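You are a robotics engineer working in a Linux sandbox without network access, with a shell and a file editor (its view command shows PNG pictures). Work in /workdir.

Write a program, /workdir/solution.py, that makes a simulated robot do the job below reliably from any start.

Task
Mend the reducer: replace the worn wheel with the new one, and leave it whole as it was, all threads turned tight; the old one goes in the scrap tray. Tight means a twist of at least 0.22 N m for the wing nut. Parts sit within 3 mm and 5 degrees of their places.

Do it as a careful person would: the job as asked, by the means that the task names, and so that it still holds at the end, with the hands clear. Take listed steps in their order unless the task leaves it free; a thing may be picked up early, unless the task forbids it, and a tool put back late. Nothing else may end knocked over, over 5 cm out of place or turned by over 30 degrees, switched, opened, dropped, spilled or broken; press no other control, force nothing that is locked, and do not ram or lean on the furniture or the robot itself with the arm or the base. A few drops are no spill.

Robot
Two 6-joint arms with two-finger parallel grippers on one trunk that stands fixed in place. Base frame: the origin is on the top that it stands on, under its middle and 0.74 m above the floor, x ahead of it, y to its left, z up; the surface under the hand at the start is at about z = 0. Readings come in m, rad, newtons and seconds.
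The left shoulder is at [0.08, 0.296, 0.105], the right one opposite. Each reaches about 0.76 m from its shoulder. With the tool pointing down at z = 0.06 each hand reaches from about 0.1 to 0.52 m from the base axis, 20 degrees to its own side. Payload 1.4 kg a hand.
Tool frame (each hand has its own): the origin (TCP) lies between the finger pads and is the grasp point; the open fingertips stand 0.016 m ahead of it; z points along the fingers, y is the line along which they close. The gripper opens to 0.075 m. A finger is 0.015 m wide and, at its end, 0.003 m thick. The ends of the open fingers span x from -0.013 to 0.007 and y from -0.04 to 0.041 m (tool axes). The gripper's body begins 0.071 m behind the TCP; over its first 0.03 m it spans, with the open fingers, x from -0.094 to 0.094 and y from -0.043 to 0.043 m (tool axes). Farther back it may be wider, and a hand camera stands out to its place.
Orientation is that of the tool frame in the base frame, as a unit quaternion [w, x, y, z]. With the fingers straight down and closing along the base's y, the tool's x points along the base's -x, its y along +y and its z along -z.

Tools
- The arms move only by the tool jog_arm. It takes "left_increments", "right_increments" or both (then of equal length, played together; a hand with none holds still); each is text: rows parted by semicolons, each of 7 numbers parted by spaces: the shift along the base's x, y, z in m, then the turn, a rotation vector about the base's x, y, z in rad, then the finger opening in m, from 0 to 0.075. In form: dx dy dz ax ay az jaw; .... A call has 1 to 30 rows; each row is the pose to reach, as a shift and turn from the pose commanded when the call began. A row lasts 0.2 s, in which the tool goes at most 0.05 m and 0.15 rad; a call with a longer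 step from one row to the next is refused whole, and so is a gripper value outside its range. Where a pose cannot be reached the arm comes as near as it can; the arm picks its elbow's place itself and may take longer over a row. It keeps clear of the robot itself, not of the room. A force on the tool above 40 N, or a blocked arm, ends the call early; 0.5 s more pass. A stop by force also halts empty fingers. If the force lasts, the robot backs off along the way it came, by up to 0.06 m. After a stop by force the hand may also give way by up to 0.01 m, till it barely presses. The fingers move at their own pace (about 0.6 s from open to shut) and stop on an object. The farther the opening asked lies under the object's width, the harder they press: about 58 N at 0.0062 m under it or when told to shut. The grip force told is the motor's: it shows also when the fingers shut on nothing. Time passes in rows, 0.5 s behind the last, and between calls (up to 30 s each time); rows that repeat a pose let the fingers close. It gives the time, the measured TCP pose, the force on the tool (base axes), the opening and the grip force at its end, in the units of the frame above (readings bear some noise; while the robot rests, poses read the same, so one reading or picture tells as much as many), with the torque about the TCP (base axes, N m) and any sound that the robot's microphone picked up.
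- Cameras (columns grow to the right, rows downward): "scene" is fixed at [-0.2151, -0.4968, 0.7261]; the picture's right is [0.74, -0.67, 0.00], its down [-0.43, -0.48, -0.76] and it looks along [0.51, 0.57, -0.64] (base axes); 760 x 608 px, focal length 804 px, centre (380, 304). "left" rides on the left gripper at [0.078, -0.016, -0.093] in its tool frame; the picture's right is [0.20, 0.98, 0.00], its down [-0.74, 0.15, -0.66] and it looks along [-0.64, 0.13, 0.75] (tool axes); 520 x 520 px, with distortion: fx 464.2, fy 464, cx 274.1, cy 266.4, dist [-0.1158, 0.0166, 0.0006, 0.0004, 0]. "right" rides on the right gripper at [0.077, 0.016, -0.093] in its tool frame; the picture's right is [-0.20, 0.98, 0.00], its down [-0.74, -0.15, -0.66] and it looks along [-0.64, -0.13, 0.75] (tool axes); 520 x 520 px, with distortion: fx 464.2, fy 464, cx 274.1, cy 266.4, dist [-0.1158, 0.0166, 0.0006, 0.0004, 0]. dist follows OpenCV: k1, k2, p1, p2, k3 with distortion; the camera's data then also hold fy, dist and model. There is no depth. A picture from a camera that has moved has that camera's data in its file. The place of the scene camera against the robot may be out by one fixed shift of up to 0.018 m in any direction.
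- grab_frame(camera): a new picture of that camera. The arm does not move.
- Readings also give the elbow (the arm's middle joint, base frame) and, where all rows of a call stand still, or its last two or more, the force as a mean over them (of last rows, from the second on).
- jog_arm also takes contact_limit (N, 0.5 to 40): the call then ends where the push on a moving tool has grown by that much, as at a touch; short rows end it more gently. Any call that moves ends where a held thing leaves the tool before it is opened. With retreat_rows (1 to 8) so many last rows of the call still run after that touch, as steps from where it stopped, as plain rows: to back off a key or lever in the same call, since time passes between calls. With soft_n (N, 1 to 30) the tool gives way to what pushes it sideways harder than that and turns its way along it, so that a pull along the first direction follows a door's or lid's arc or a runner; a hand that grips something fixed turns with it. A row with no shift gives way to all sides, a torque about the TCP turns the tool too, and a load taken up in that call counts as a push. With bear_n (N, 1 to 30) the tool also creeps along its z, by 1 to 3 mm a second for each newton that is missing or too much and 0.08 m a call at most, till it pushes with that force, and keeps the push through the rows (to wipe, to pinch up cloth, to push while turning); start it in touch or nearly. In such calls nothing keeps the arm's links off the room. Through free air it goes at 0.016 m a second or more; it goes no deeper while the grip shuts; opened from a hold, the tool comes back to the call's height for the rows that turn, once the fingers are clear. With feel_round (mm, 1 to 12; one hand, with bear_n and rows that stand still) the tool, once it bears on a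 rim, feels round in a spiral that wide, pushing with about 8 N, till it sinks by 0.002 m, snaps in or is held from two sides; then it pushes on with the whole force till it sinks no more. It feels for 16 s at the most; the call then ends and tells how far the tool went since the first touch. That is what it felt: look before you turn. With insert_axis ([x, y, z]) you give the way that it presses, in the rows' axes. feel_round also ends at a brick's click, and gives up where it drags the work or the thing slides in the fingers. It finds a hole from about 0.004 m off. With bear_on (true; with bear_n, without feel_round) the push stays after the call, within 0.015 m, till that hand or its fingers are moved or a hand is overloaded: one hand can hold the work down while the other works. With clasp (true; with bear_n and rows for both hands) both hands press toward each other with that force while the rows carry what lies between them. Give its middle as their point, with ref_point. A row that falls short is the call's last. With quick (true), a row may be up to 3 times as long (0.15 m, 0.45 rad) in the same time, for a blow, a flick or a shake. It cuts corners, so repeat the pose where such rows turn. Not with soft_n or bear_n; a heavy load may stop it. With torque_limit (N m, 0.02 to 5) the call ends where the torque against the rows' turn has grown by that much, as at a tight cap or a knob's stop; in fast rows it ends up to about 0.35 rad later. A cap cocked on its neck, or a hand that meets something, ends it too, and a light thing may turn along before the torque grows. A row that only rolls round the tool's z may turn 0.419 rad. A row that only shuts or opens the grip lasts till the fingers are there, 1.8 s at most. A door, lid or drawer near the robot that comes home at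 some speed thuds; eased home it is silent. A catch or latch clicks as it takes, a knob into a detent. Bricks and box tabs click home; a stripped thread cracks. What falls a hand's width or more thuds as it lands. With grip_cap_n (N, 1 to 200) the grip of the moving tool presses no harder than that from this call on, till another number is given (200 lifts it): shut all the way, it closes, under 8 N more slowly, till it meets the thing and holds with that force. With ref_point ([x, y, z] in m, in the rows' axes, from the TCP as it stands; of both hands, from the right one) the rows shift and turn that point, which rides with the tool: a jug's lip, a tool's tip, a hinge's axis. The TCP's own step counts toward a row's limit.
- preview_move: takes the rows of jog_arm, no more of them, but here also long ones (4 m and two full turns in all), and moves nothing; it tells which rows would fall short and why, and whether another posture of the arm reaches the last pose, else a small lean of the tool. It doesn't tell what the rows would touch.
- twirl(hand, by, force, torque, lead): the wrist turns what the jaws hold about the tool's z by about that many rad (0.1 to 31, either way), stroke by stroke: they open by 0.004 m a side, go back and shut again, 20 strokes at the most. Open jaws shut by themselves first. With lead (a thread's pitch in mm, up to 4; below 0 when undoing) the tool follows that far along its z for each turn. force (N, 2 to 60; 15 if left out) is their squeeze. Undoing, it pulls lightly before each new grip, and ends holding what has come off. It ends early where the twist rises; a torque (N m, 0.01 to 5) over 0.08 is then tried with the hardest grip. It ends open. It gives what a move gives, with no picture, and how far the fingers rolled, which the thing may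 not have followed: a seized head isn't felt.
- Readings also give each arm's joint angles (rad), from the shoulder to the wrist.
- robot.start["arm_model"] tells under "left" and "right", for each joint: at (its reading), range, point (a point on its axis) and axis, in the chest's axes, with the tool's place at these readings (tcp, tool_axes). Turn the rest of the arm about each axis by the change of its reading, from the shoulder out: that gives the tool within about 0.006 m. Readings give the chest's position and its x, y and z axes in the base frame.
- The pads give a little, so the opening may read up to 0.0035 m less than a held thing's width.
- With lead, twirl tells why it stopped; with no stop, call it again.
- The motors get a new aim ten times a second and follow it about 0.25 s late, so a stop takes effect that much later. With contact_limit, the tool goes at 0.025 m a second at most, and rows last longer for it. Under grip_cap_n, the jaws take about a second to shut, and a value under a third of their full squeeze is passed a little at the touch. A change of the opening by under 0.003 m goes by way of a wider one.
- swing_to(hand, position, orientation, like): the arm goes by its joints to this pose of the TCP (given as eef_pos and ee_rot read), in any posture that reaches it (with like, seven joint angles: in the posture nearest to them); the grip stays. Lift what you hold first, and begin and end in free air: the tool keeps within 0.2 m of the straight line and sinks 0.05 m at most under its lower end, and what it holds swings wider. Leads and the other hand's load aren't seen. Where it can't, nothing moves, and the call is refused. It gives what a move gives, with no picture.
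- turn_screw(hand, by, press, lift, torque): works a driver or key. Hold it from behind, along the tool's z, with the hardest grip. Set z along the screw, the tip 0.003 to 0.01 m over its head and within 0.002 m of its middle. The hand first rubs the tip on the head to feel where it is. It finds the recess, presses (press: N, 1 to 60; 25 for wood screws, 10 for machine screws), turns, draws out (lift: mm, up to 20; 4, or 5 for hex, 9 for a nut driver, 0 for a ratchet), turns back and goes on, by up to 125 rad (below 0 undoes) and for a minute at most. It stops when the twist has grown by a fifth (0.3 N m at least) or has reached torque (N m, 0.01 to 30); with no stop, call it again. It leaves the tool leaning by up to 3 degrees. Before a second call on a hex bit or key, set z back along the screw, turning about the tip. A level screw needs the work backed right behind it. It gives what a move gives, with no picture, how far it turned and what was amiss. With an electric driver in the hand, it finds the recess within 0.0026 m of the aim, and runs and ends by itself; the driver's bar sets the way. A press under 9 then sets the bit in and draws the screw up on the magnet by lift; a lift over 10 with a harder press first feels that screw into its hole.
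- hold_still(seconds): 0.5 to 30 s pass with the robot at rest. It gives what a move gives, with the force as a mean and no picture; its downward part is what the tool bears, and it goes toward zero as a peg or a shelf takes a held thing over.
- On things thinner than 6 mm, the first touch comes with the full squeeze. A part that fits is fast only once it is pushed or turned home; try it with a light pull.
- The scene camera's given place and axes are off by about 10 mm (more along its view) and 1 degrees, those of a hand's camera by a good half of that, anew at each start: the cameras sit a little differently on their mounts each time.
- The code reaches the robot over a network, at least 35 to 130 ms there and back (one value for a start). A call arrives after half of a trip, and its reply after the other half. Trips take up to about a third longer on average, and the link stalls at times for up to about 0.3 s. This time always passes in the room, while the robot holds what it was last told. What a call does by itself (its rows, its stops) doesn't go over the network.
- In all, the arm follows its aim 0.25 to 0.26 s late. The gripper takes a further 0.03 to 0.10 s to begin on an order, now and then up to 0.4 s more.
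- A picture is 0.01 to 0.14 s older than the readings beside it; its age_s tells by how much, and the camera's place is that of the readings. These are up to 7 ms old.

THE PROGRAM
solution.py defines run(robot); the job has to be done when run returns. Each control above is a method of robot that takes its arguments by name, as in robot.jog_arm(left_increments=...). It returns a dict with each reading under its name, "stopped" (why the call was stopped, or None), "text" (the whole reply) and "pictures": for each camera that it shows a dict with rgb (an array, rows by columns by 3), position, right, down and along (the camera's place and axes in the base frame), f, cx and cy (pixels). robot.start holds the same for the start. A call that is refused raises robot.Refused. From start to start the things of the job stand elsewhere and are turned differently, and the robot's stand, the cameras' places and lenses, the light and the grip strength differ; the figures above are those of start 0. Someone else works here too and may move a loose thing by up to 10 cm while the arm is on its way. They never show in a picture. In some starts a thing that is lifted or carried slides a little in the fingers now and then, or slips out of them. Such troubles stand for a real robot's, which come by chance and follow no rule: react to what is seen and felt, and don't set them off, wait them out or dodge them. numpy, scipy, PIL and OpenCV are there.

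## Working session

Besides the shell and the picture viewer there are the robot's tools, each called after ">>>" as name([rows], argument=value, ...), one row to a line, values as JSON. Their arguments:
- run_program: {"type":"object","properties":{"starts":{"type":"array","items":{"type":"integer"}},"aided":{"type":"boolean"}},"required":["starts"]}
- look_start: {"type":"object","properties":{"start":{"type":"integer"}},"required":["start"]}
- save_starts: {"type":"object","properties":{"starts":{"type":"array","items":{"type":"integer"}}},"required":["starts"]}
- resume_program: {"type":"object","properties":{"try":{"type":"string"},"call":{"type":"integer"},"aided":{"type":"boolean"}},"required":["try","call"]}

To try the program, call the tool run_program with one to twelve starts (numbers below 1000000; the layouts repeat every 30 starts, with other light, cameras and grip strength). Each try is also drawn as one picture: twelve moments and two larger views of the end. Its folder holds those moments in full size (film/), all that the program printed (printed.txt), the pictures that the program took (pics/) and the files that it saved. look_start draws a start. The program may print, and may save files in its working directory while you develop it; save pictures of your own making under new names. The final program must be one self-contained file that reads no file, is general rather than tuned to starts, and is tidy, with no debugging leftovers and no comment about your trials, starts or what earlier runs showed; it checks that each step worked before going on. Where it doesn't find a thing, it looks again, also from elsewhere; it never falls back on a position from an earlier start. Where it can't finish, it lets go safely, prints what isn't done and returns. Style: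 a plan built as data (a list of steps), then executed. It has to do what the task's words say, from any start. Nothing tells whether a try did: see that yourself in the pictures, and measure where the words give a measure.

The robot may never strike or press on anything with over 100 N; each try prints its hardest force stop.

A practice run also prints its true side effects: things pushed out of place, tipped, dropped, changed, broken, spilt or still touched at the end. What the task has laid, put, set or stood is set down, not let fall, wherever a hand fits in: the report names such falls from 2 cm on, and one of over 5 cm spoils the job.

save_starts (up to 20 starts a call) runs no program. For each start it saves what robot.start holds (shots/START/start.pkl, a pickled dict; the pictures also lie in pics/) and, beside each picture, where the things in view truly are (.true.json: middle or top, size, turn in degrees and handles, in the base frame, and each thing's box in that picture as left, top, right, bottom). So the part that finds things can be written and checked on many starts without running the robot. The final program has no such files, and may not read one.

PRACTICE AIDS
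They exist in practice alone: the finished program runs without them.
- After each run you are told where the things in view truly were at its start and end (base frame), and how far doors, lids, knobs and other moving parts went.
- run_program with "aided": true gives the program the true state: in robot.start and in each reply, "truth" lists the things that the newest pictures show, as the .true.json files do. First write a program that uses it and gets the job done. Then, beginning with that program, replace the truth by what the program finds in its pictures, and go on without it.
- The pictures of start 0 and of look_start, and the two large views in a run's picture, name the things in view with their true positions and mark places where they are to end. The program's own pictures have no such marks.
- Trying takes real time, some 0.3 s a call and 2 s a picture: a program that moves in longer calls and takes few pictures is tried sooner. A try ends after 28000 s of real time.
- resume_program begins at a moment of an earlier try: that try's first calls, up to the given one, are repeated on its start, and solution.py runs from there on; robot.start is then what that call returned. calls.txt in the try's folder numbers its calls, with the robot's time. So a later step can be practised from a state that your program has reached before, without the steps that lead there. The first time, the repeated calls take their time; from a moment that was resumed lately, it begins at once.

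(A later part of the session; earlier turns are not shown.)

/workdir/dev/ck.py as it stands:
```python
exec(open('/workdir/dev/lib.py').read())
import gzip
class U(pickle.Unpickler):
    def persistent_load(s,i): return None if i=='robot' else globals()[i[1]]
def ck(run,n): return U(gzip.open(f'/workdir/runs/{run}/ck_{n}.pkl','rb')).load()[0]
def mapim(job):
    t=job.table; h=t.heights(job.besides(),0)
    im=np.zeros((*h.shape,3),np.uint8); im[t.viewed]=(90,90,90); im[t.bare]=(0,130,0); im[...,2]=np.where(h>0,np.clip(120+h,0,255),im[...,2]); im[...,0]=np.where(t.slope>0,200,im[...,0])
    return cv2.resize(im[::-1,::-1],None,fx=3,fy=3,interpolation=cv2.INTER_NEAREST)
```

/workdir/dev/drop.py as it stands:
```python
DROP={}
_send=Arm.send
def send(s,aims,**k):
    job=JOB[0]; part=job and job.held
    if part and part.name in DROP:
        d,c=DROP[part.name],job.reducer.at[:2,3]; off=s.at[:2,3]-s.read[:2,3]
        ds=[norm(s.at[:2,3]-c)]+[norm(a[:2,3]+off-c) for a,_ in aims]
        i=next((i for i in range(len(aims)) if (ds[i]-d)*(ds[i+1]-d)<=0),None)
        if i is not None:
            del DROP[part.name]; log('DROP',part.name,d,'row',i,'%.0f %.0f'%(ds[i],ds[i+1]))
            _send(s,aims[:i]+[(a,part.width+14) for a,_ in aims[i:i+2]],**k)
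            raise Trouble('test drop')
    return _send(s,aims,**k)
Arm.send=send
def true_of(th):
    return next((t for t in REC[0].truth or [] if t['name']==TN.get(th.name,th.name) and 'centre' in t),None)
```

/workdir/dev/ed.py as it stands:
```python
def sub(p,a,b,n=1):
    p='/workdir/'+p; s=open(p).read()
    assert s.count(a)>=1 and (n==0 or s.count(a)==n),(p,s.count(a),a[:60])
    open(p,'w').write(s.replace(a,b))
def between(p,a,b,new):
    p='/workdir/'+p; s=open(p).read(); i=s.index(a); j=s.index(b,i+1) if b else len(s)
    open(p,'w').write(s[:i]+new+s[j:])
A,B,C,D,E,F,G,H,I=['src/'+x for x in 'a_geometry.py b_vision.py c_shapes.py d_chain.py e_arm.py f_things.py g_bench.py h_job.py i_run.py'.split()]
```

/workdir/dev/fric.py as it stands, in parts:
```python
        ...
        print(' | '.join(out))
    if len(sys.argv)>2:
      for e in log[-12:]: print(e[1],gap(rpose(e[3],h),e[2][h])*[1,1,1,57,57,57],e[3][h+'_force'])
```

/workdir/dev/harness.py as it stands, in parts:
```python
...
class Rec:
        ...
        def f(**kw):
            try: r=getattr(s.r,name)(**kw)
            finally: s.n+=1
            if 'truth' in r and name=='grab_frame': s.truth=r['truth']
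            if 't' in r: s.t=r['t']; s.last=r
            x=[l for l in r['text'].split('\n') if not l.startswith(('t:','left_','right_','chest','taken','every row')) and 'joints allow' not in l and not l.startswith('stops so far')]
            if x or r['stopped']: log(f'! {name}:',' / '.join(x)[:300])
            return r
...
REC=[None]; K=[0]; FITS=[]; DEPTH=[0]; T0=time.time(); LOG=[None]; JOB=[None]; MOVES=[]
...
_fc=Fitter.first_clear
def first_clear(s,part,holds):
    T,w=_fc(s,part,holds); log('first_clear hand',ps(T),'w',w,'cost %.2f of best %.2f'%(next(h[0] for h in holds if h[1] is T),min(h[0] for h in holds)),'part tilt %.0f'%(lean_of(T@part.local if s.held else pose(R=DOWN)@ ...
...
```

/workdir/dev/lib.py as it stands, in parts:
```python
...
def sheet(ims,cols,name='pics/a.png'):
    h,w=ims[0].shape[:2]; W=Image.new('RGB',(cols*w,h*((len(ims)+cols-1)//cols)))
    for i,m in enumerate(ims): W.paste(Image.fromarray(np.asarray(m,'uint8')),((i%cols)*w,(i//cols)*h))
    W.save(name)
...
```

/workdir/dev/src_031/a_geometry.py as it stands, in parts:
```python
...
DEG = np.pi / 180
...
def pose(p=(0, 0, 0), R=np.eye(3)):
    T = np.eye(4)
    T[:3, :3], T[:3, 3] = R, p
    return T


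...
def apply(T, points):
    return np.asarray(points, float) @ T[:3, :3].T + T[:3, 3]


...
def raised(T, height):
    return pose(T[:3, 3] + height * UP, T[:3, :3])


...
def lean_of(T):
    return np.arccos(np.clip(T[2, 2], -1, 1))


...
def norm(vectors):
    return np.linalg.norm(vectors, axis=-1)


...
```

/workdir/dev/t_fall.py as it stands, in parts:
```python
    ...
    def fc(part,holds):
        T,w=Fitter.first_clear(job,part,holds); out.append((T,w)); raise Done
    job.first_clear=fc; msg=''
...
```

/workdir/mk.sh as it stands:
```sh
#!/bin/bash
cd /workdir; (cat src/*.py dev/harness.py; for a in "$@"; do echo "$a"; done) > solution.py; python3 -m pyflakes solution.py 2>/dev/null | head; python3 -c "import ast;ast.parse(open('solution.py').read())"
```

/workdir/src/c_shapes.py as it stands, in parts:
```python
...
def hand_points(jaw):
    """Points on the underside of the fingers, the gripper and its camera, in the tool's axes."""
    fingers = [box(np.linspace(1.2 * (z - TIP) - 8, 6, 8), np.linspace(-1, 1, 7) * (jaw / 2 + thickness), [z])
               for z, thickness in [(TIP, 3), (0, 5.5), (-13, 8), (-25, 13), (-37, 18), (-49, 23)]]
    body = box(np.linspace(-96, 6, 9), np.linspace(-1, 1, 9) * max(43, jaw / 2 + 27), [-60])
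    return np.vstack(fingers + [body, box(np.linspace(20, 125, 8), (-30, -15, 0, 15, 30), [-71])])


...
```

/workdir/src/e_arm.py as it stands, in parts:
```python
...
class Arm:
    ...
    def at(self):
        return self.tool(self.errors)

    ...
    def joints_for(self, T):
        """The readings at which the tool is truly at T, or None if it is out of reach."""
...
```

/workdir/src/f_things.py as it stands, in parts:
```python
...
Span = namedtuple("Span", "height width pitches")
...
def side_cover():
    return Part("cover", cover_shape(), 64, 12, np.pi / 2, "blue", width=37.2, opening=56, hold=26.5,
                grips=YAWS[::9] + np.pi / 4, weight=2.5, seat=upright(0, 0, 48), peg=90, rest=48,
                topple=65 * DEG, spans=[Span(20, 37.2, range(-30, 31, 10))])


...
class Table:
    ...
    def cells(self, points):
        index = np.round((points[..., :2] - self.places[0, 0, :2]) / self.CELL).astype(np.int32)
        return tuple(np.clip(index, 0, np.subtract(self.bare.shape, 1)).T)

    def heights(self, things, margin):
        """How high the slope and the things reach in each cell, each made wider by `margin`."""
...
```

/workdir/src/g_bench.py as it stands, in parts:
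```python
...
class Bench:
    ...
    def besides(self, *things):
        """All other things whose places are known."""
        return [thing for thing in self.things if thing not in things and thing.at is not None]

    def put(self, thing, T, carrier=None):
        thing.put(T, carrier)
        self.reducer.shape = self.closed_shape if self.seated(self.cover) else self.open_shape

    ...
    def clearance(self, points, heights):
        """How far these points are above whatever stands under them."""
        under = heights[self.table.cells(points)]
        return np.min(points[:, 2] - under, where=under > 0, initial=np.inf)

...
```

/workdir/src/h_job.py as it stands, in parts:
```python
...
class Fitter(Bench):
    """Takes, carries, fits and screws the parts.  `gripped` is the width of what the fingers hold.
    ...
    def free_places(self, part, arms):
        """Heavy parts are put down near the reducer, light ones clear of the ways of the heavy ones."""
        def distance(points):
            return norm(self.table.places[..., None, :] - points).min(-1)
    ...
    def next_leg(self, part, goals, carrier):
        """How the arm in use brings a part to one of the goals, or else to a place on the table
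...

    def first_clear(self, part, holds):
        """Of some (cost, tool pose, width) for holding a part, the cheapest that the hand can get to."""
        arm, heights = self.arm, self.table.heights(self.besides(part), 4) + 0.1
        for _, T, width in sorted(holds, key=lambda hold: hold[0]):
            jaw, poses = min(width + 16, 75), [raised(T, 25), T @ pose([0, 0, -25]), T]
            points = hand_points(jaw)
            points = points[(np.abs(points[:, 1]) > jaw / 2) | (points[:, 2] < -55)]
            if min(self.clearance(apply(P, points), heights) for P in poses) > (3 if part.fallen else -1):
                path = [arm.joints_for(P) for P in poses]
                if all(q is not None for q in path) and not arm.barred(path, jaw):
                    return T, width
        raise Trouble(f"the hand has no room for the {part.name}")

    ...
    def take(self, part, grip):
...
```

```bash
cd /workdir && python3 - <<'EOF'
s=open('dev/t_fall.py').read()
s=s.replace("        T,w=Fitter.first_clear(job,part,holds);","""        if len(sys.argv)>2:
            arm=job.arm; heights=job.table.heights(job.besides(part),4)+.1; R=[]
            for c_,T,width in holds:
                jaw,poses=min(width+16,75),[raised(T,25),T@pose([0,0,-25]),T]; p=hand_points(jaw); p=p[(abs(p[:,1])>jaw/2)|(p[:,2]<-55)]
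                W=apply(T,p); k=np.argmin(W[:,2]-heights[job.table.cells(W)])
                R.append((min(job.clearance(apply(P,p),heights) for P in poses),all(arm.joints_for(P) is not None for P in poses),180-lean_of(T)/DEG,p[k].round(),W[k].round(),job.table.slope[job.table.cells(W[k])]))
            print('at',part.at[:3,3],'axis',part.at[:3,2],'r',arm.distance(part.at),'red',job.reducer.at[:2,3],len(R),'ik',sum(r[1] for r in R),'clear',sum(r[0]>3 for r in R))
            for r in sorted([r for r in R if r[1]],key=lambda r:-r[0])[:3]: print('  ',r)
        T,w=Fitter.first_clear(job,part,holds);""")
open('dev/t_fall.py','w').write(s)
EOF
python3 dev/t_fall.py "[18,23,24,26]" v; python3 - <<'EOF'
exec(open('/workdir/dev/ck.py').read())
job=ck('030_start142',0); print(job.arms[0].chain.range, job.arms[0].chain.points)
EOF
```

```text
at [374.38 164.05  31.25] axis [-0.98  0.22 -0.04] r 342.427561801405 red [221.02 146.87] 408 ik 100 clear 0
   (np.float64(-7.162969098424696), True, np.float64(27.30347399727802), array([125.,   0., -71.]), array([222., 199.,  44.]), np.float32(0.0))
   (np.float64(-12.572323264217147), True, np.float64(28.298502608758724), array([-25., -43.,   0.]), array([374., 118.,  44.]), np.float32(48.0))
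   (np.float64(-15.837033945258256), True, np.float64(29.635349058128014), array([-25.,  43.,   0.]), array([394., 207.,  40.]), np.float32(48.0))
18 160 worn sc 0.50 tilt 92/90 z31 [ 1. -0. -0.] 3+1s  the hand has no room for the worn wheel
at [262.49 183.27  39.74] axis [0.76 0.24 0.6 ] r 233.81501484648092 red [205.96 139.61] 86 ik 9 clear 0
   (np.float64(-80.13940084275194), True, np.float64(26.570849374148935), array([-96.,  54., -60.]), array([386., 258.,  64.]), np.float32(136.0))
   (np.float64(-83.50635081789218), True, np.float64(24.12029698570089), array([-96., -54., -60.]), array([400., 163.,  85.]), np.float32(160.0))
   (np.float64(-91.98843076421352), True, np.float64(30.156588472472066), array([-96.,  54., -60.]), array([392., 247.,  60.]), np.float32(144.0))
23 162 cove sc 0.66 tilt 53/53 z48 [-2. -0.  1.] 8+0s  the hand has no room for the cover
at [371.58  58.43  34.17] axis [-0.64  0.12 -0.76] r 394.25685197659595 red [218.53  46.72] 604 ik 111 clear 0
   (np.float64(-19.84471668252732), True, np.float64(19.423673100149387), array([125.,   0., -71.]), array([225.,  43.,  69.]), np.float32(0.0))
   (np.float64(-20.637189532004392), True, np.float64(30.679835632842895), array([-41.,  46., -13.]), array([406.,  98.,  59.]), np.float32(72.0))
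   (np.float64(-28.07269879492256), True, np.float64(35.52432721845963), array([125., -15., -71.]), array([221.,  94.,  23.]), np.float32(0.0))
24 163 worn sc 0.61 tilt 139/140 z22 [-0. -0.  0.] 3+2s  the hand has no room for the worn wheel
at [291.85  76.11  32.24] axis [ 0.69 -0.06  0.72] r 322.3036073785106 red [218.53  46.72] 158 ik 7 clear 11
   (np.float64(-14.319848035540602), True, np.float64(13.78447385908649), array([-96.,  54., -60.]), array([419., 119.,  90.]), np.float32(96.0))
   (np.float64(-28.231974248277538), True, np.float64(15.020139288591054), array([-96.,  54., -60.]), array([425., 110.,  84.]), np.float32(104.0))
   (np.float64(-33.41055310636307), True, np.float64(37.09143320070291), array([-96.,  54., -60.]), array([429.,  49.,  75.]), np.float32(88.0))
26 163 cove sc 0.73 tilt 44/44 z42 [ 1.  1. -1.] 8+0s  the hand has no room for the cover
[[-2.58  3.02]
 [-1.54  2.06]
 [ 0.03  3.05]
 [-1.54  1.54]
 [ 0.03  3.11]
 [-2.06  2.06]] [[ 60.  299.9  64.2]
 [ 79.6 295.8 105.1]
 [187.3 273.2 345.1]
 [433.  221.6 369.5]
 [470.9 213.7 295.1]
 [431.9 221.6 260.2]]
```

```bash
cd /workdir && cat > /tmp/e4.py <<'EOF'
exec(open('/workdir/dev/ed.py').read())
sub(F,'Span(20, 37.2, range(-30, 31, 10))','Span(20.5, 37.2, range(-60, 31, 5))')
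between(H,'    def first_clear(','            jaw, poses =','''    def first_clear(self, part, holds):
        """Of some (cost, tool pose, width) for holding a part, the cheapest that the hand can get to,
        if need be with less of a margin to the slope."""
        arm, heights = self.arm, self.table.heights(self.besides(part), 4) + 0.1
        maps = [heights, heights - np.minimum(self.table.slope, 40)]
        for heights, (_, T, width) in itertools.product(maps, sorted(holds, key=lambda hold: hold[0])):
''')
EOF
python3 /tmp/e4.py; python3 dev/t_fall.py "[18,23,24,26,5,14,17]"
cat > /tmp/t.py <<'EOF'
exec(open('/workdir/dev/ck.py').read())
ims=[]
for run in sorted(glob.glob('runs/030_*'))[:12]:
    ks=sorted(int(f.split('_')[-1][:-4]) for f in glob.glob(run+'/ck_*')); job=ck(run[5:],ks[4])
    for p in [*job.nuts,job.cover,job.spacer]:
        T=next(job.free_places(p,[job.main]),None); job.put(p,T)
    ims.append(cv2.resize(mapim(job)[90:-30,60:-60],None,fx=.5,fy=.5,interpolation=cv2.INTER_AREA))
sheet(ims,3)
EOF
python3 /tmp/t.py
```

```text
18 160 worn sc 0.50 tilt 92/90 z31 [ 1. -0. -0.] 3+0s pick w60 lean 22 rel 70; put lean 40 tilt 30
23 162 cove sc 0.66 tilt 53/53 z48 [-2. -0.  1.] 8+0s pick w37 lean 16 rel 55; put lean 40 tilt 15
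24 163 worn sc 0.61 tilt 139/140 z22 [-0. -0.  0.] 3+0s  the hand has no room for the worn wheel
26 163 cove sc 0.73 tilt 44/44 z42 [ 1.  1. -1.] 8+0s pick w37 lean 9 rel 35; put lean 35 tilt 0
5 151 cove sc 0.72 tilt 46/46 z42 [ 3. -1. -2.] 8+0s pick w37 lean 46 rel 0; put lean 0 tilt 0
14 158 cove sc 0.74 tilt 47/47 z44 [-0.  2.  0.] 8+0s pick w37 lean 23 rel 25; put lean 25 tilt 0
17 159 cove sc 0.68 tilt 47/47 z45 [0. 0. 1.] 8+0s pick w37 lean 18 rel 30; put lean 30 tilt 0
```

View /workdir/pics/a.png

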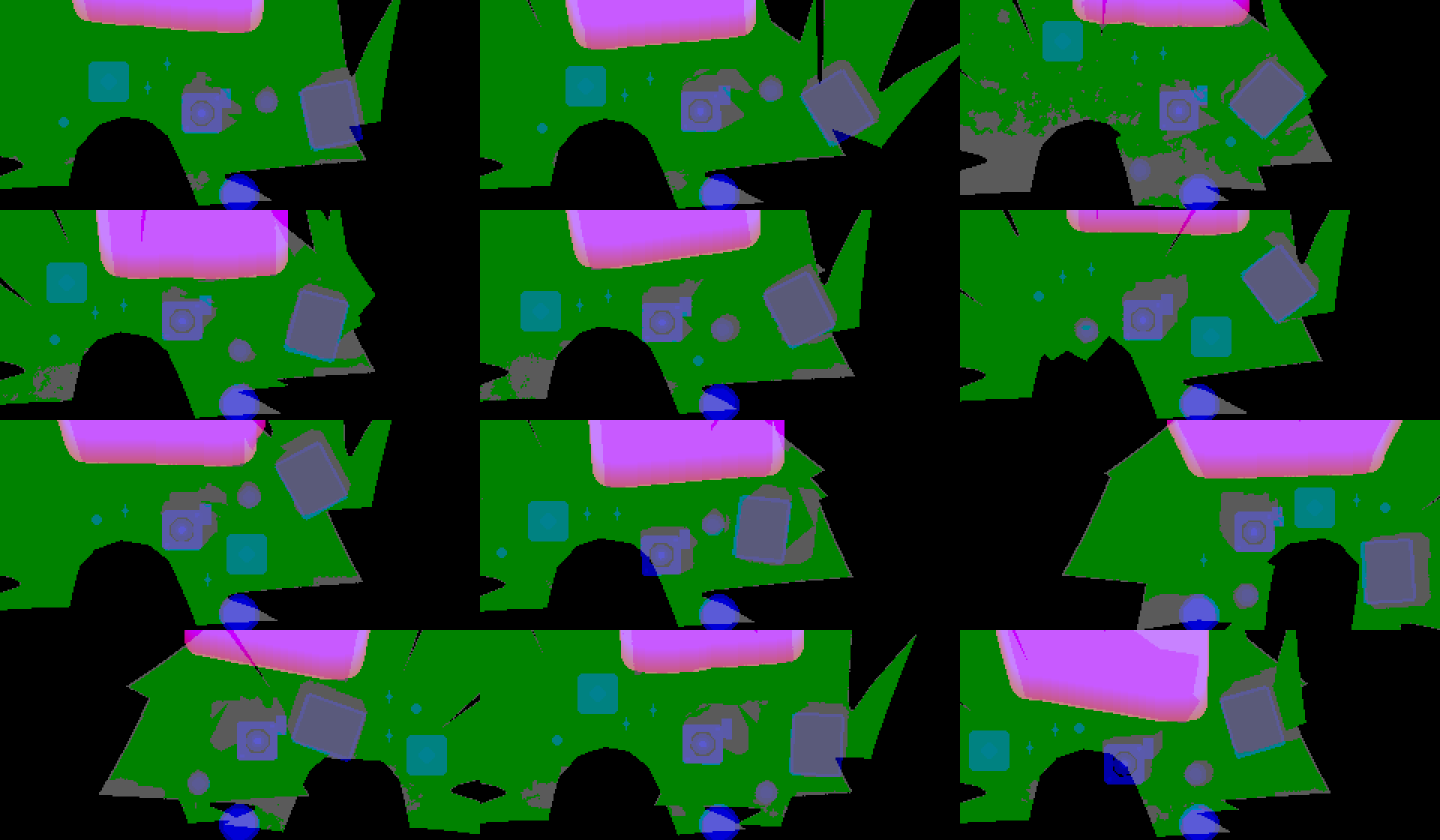

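```bash
cd /workdir && cat > /tmp/e4.py <<'EOF'
exec(open('/workdir/dev/ed.py').read())
between(H,'    def free_places(','    def next_leg(','''    def free_places(self, part, arms):
        """Heavy parts are put down near the reducer; light ones farther out, clear of the ways of the heavy ones."""
        places, hub = self.table.places, self.reducer.at[:3, 3]
        liking = -0.1 * norm(places - hub)
        if part.weight < 1:
            ways = np.vstack([np.linspace(hub, thing.at[:3, 3], 10) for thing in (self.tray, self.new, self.cover)])
            liking = 0.15 * np.minimum(norm(places[..., None, :] - ways).min(-1), 130) - np.abs(liking + 30)
        return self.table.free_places(part.radius, self.besides(part), arms, liking)

''')
EOF
python3 /tmp/e4.py; python3 /tmp/t.py
```

```text
(no output)
```

View /workdir/pics/a.png

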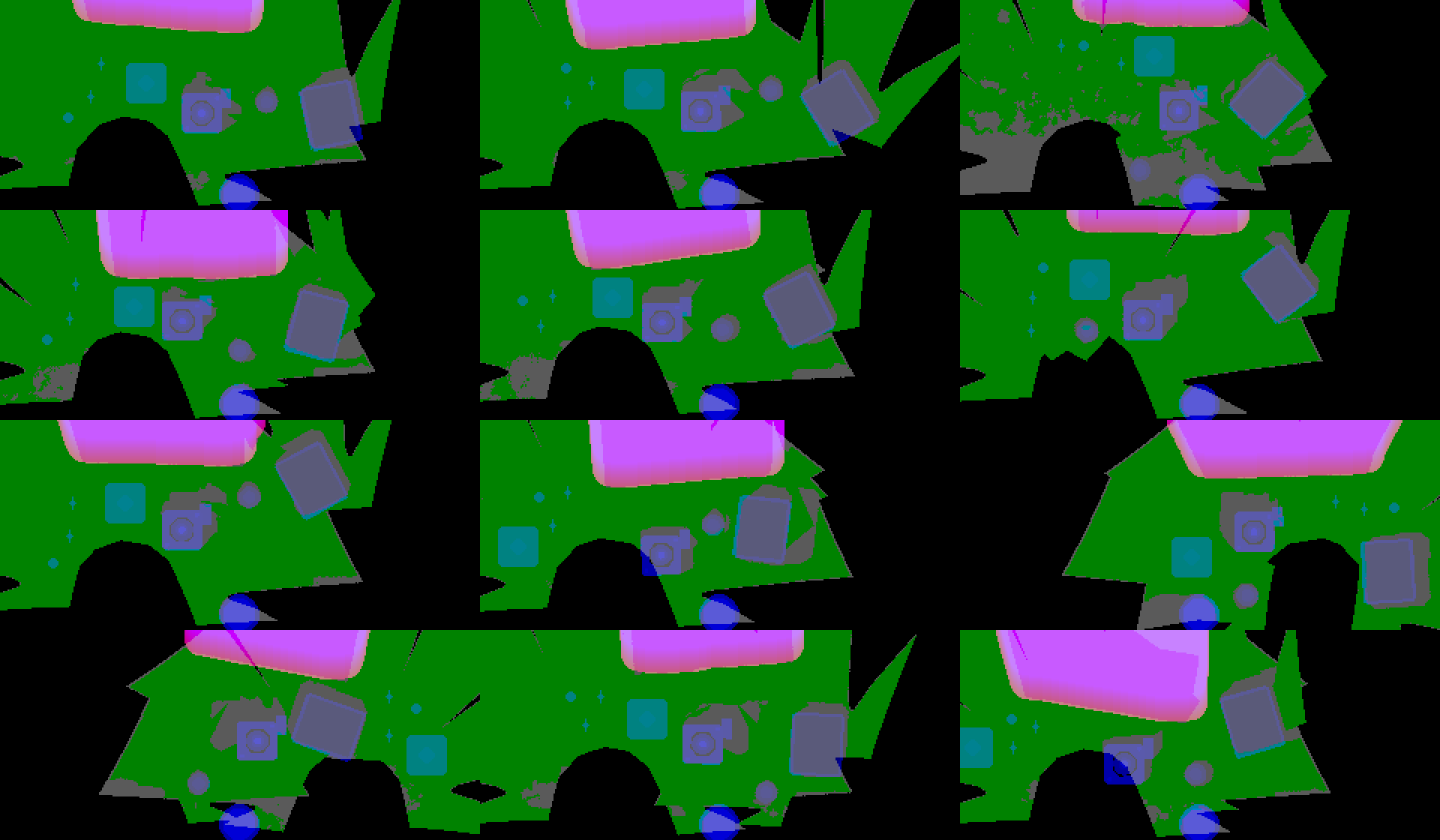

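```bash
cd /workdir && cat > /tmp/e4.py <<'EOF'
exec(open('/workdir/dev/ed.py').read())
between(H,'    def free_places(','    def next_leg(','''    def free_places(self, part, arms):
        """Places near the reducer; for a light part, clear of the ways that the heavy ones take."""
        places, hub, cover = self.table.places, self.reducer.at[:3, 3], self.cover
        liking = -0.1 * norm(places - hub)
        if part.weight < 1:
            parked = next(self.free_places(cover, [self.main]), cover.at) if cover.carrier else cover.at
            ways = np.vstack([np.linspace(hub, end[:3, 3], 10) for end in (self.tray.at, self.new.at, parked)])
            liking += 0.3 * np.minimum(norm(places[..., None, :] - ways).min(-1), 135)
        return self.table.free_places(part.radius, self.besides(part), arms, liking)

''')
EOF
python3 /tmp/e4.py; python3 /tmp/t.py
```

```text
(no output)
```

View /workdir/pics/a.png

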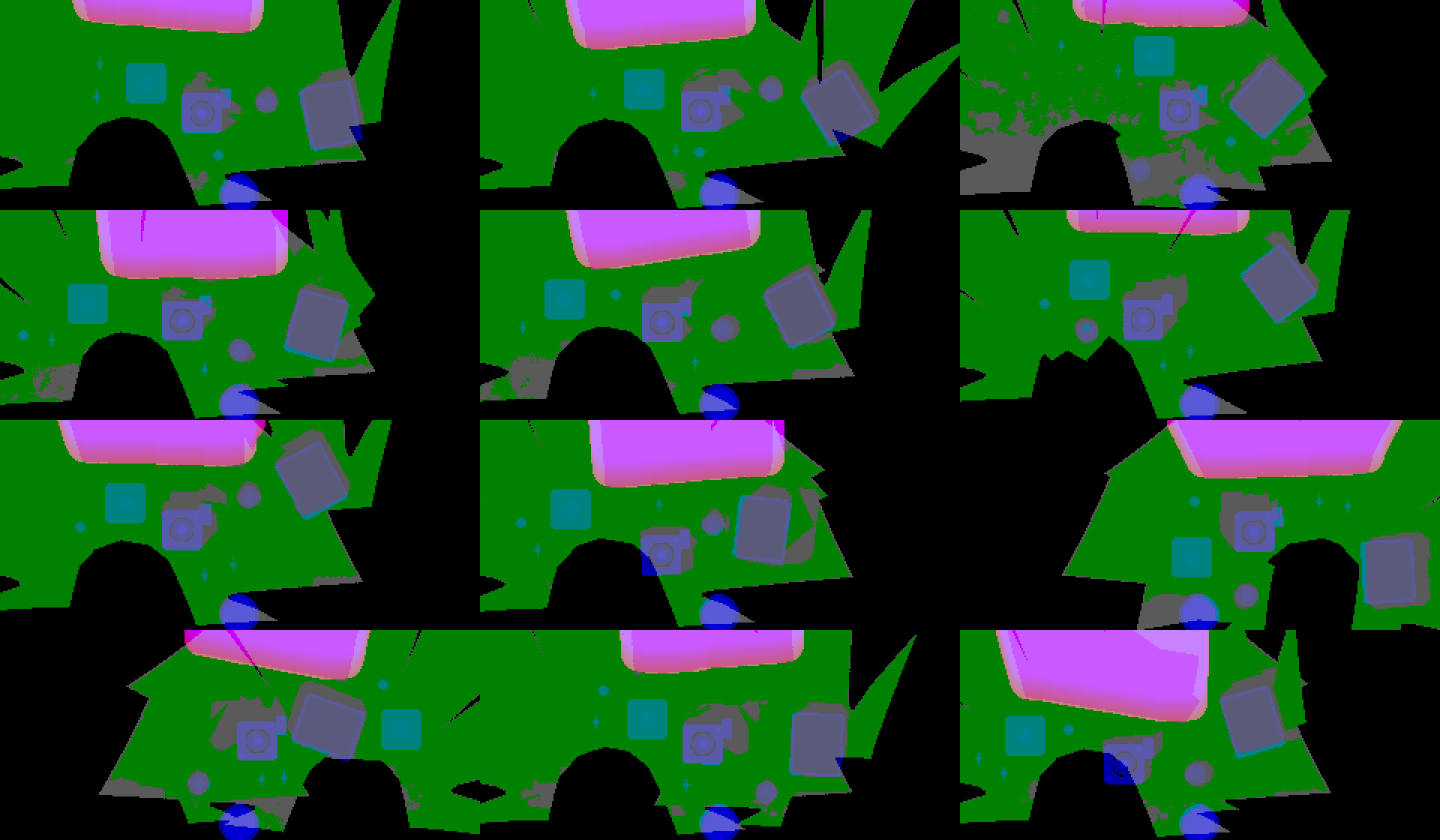

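```bash
cd /workdir && cat > /tmp/e4.py <<'EOF'
exec(open('/workdir/dev/ed.py').read())
between(H,'    def free_places(','    def next_leg(','''    def free_places(self, part, arms):
        """Places near the reducer; for a light part farther out, clear of the ways that the heavy ones take."""
        places, hub, cover = self.table.places, self.reducer.at[:3, 3], self.cover
        light = part.weight < 1
        liking = -0.1 * np.abs(norm(places - hub) - (270 if light else 0))
        if light:
            parked = next(self.free_places(cover, [self.main]), cover.at) if cover.carrier else cover.at
            ways = np.vstack([np.linspace(hub, end[:3, 3], 10) for end in (self.tray.at, self.new.at, parked)])
            liking += 0.3 * np.minimum(norm(places[..., None, :] - ways).min(-1), 135)
        return self.table.free_places(part.radius, self.besides(part), arms, liking)

''')
EOF
python3 /tmp/e4.py; python3 /tmp/t.py
cat > dev/drop2.py <<'EOF'
_attempt=attempt; RNG=[None]
def attempt(job,name,action,*args):
    r=REC[0]
    if RNG[0] is None: RNG[0]=np.random.default_rng(int(abs(r.start['left_eef_pos'][0]*1e4+r.start['right_eef_pos'][1]*1e7)))
    DROP.clear()
    if args and args[0] in(job.cover,job.worn,job.new) and not name.startswith('find'): DROP[args[0].name]=RNG[0].uniform(10,110)
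    ok=_attempt(job,name,action,*args)
    if not ok and name.startswith('put the worn'): print('SKIPPED'); return True
    return ok
EOF
./mk.sh "$(cat dev/drop.py dev/drop2.py)" "UNTIL=14"
```

```text
(no output)
```

View /workdir/pics/a.png

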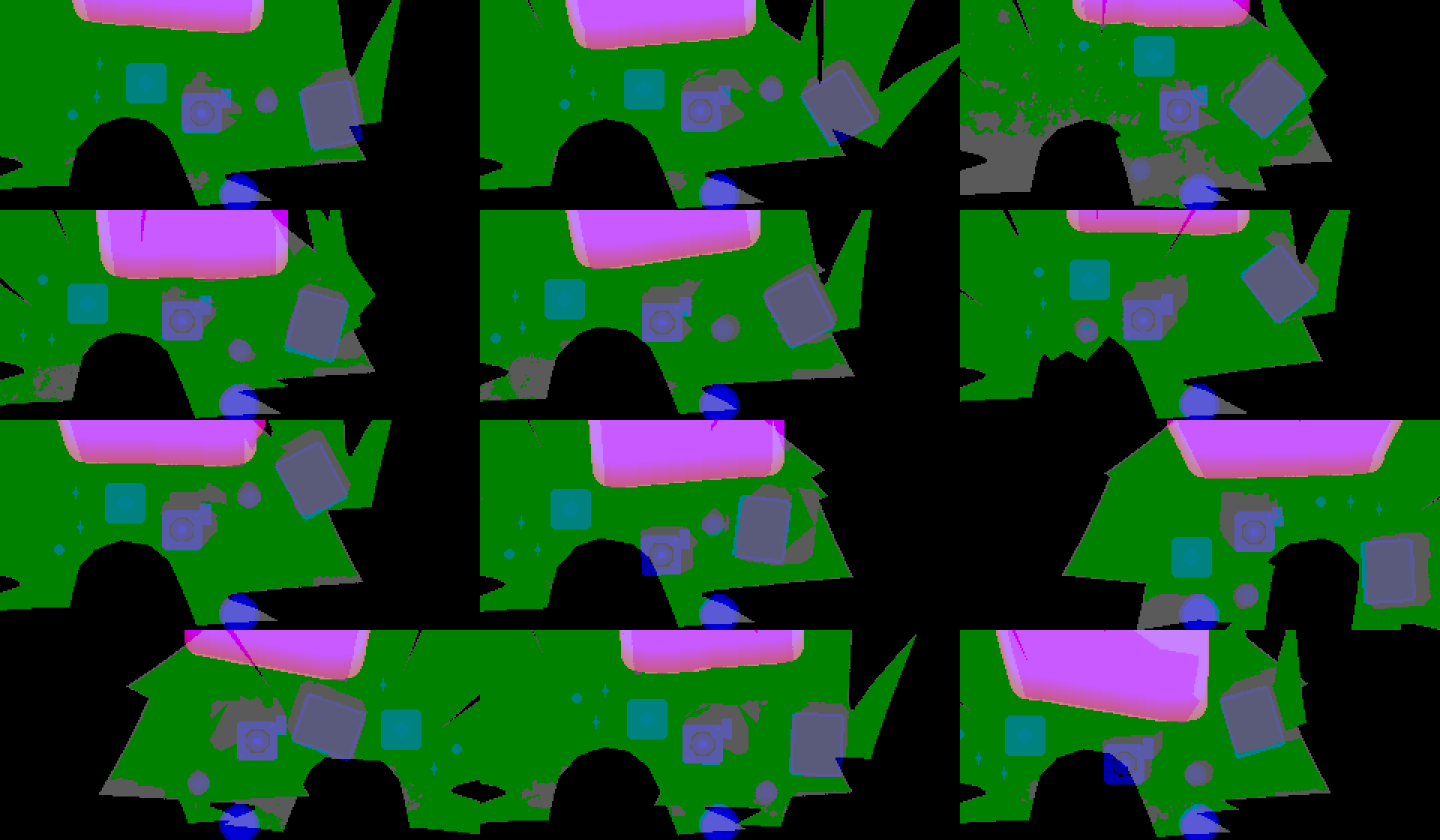

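```bash
cd /workdir && ./mk.sh "$(cat dev/drop.py dev/drop2.py)"
```

```text
(no output)
```

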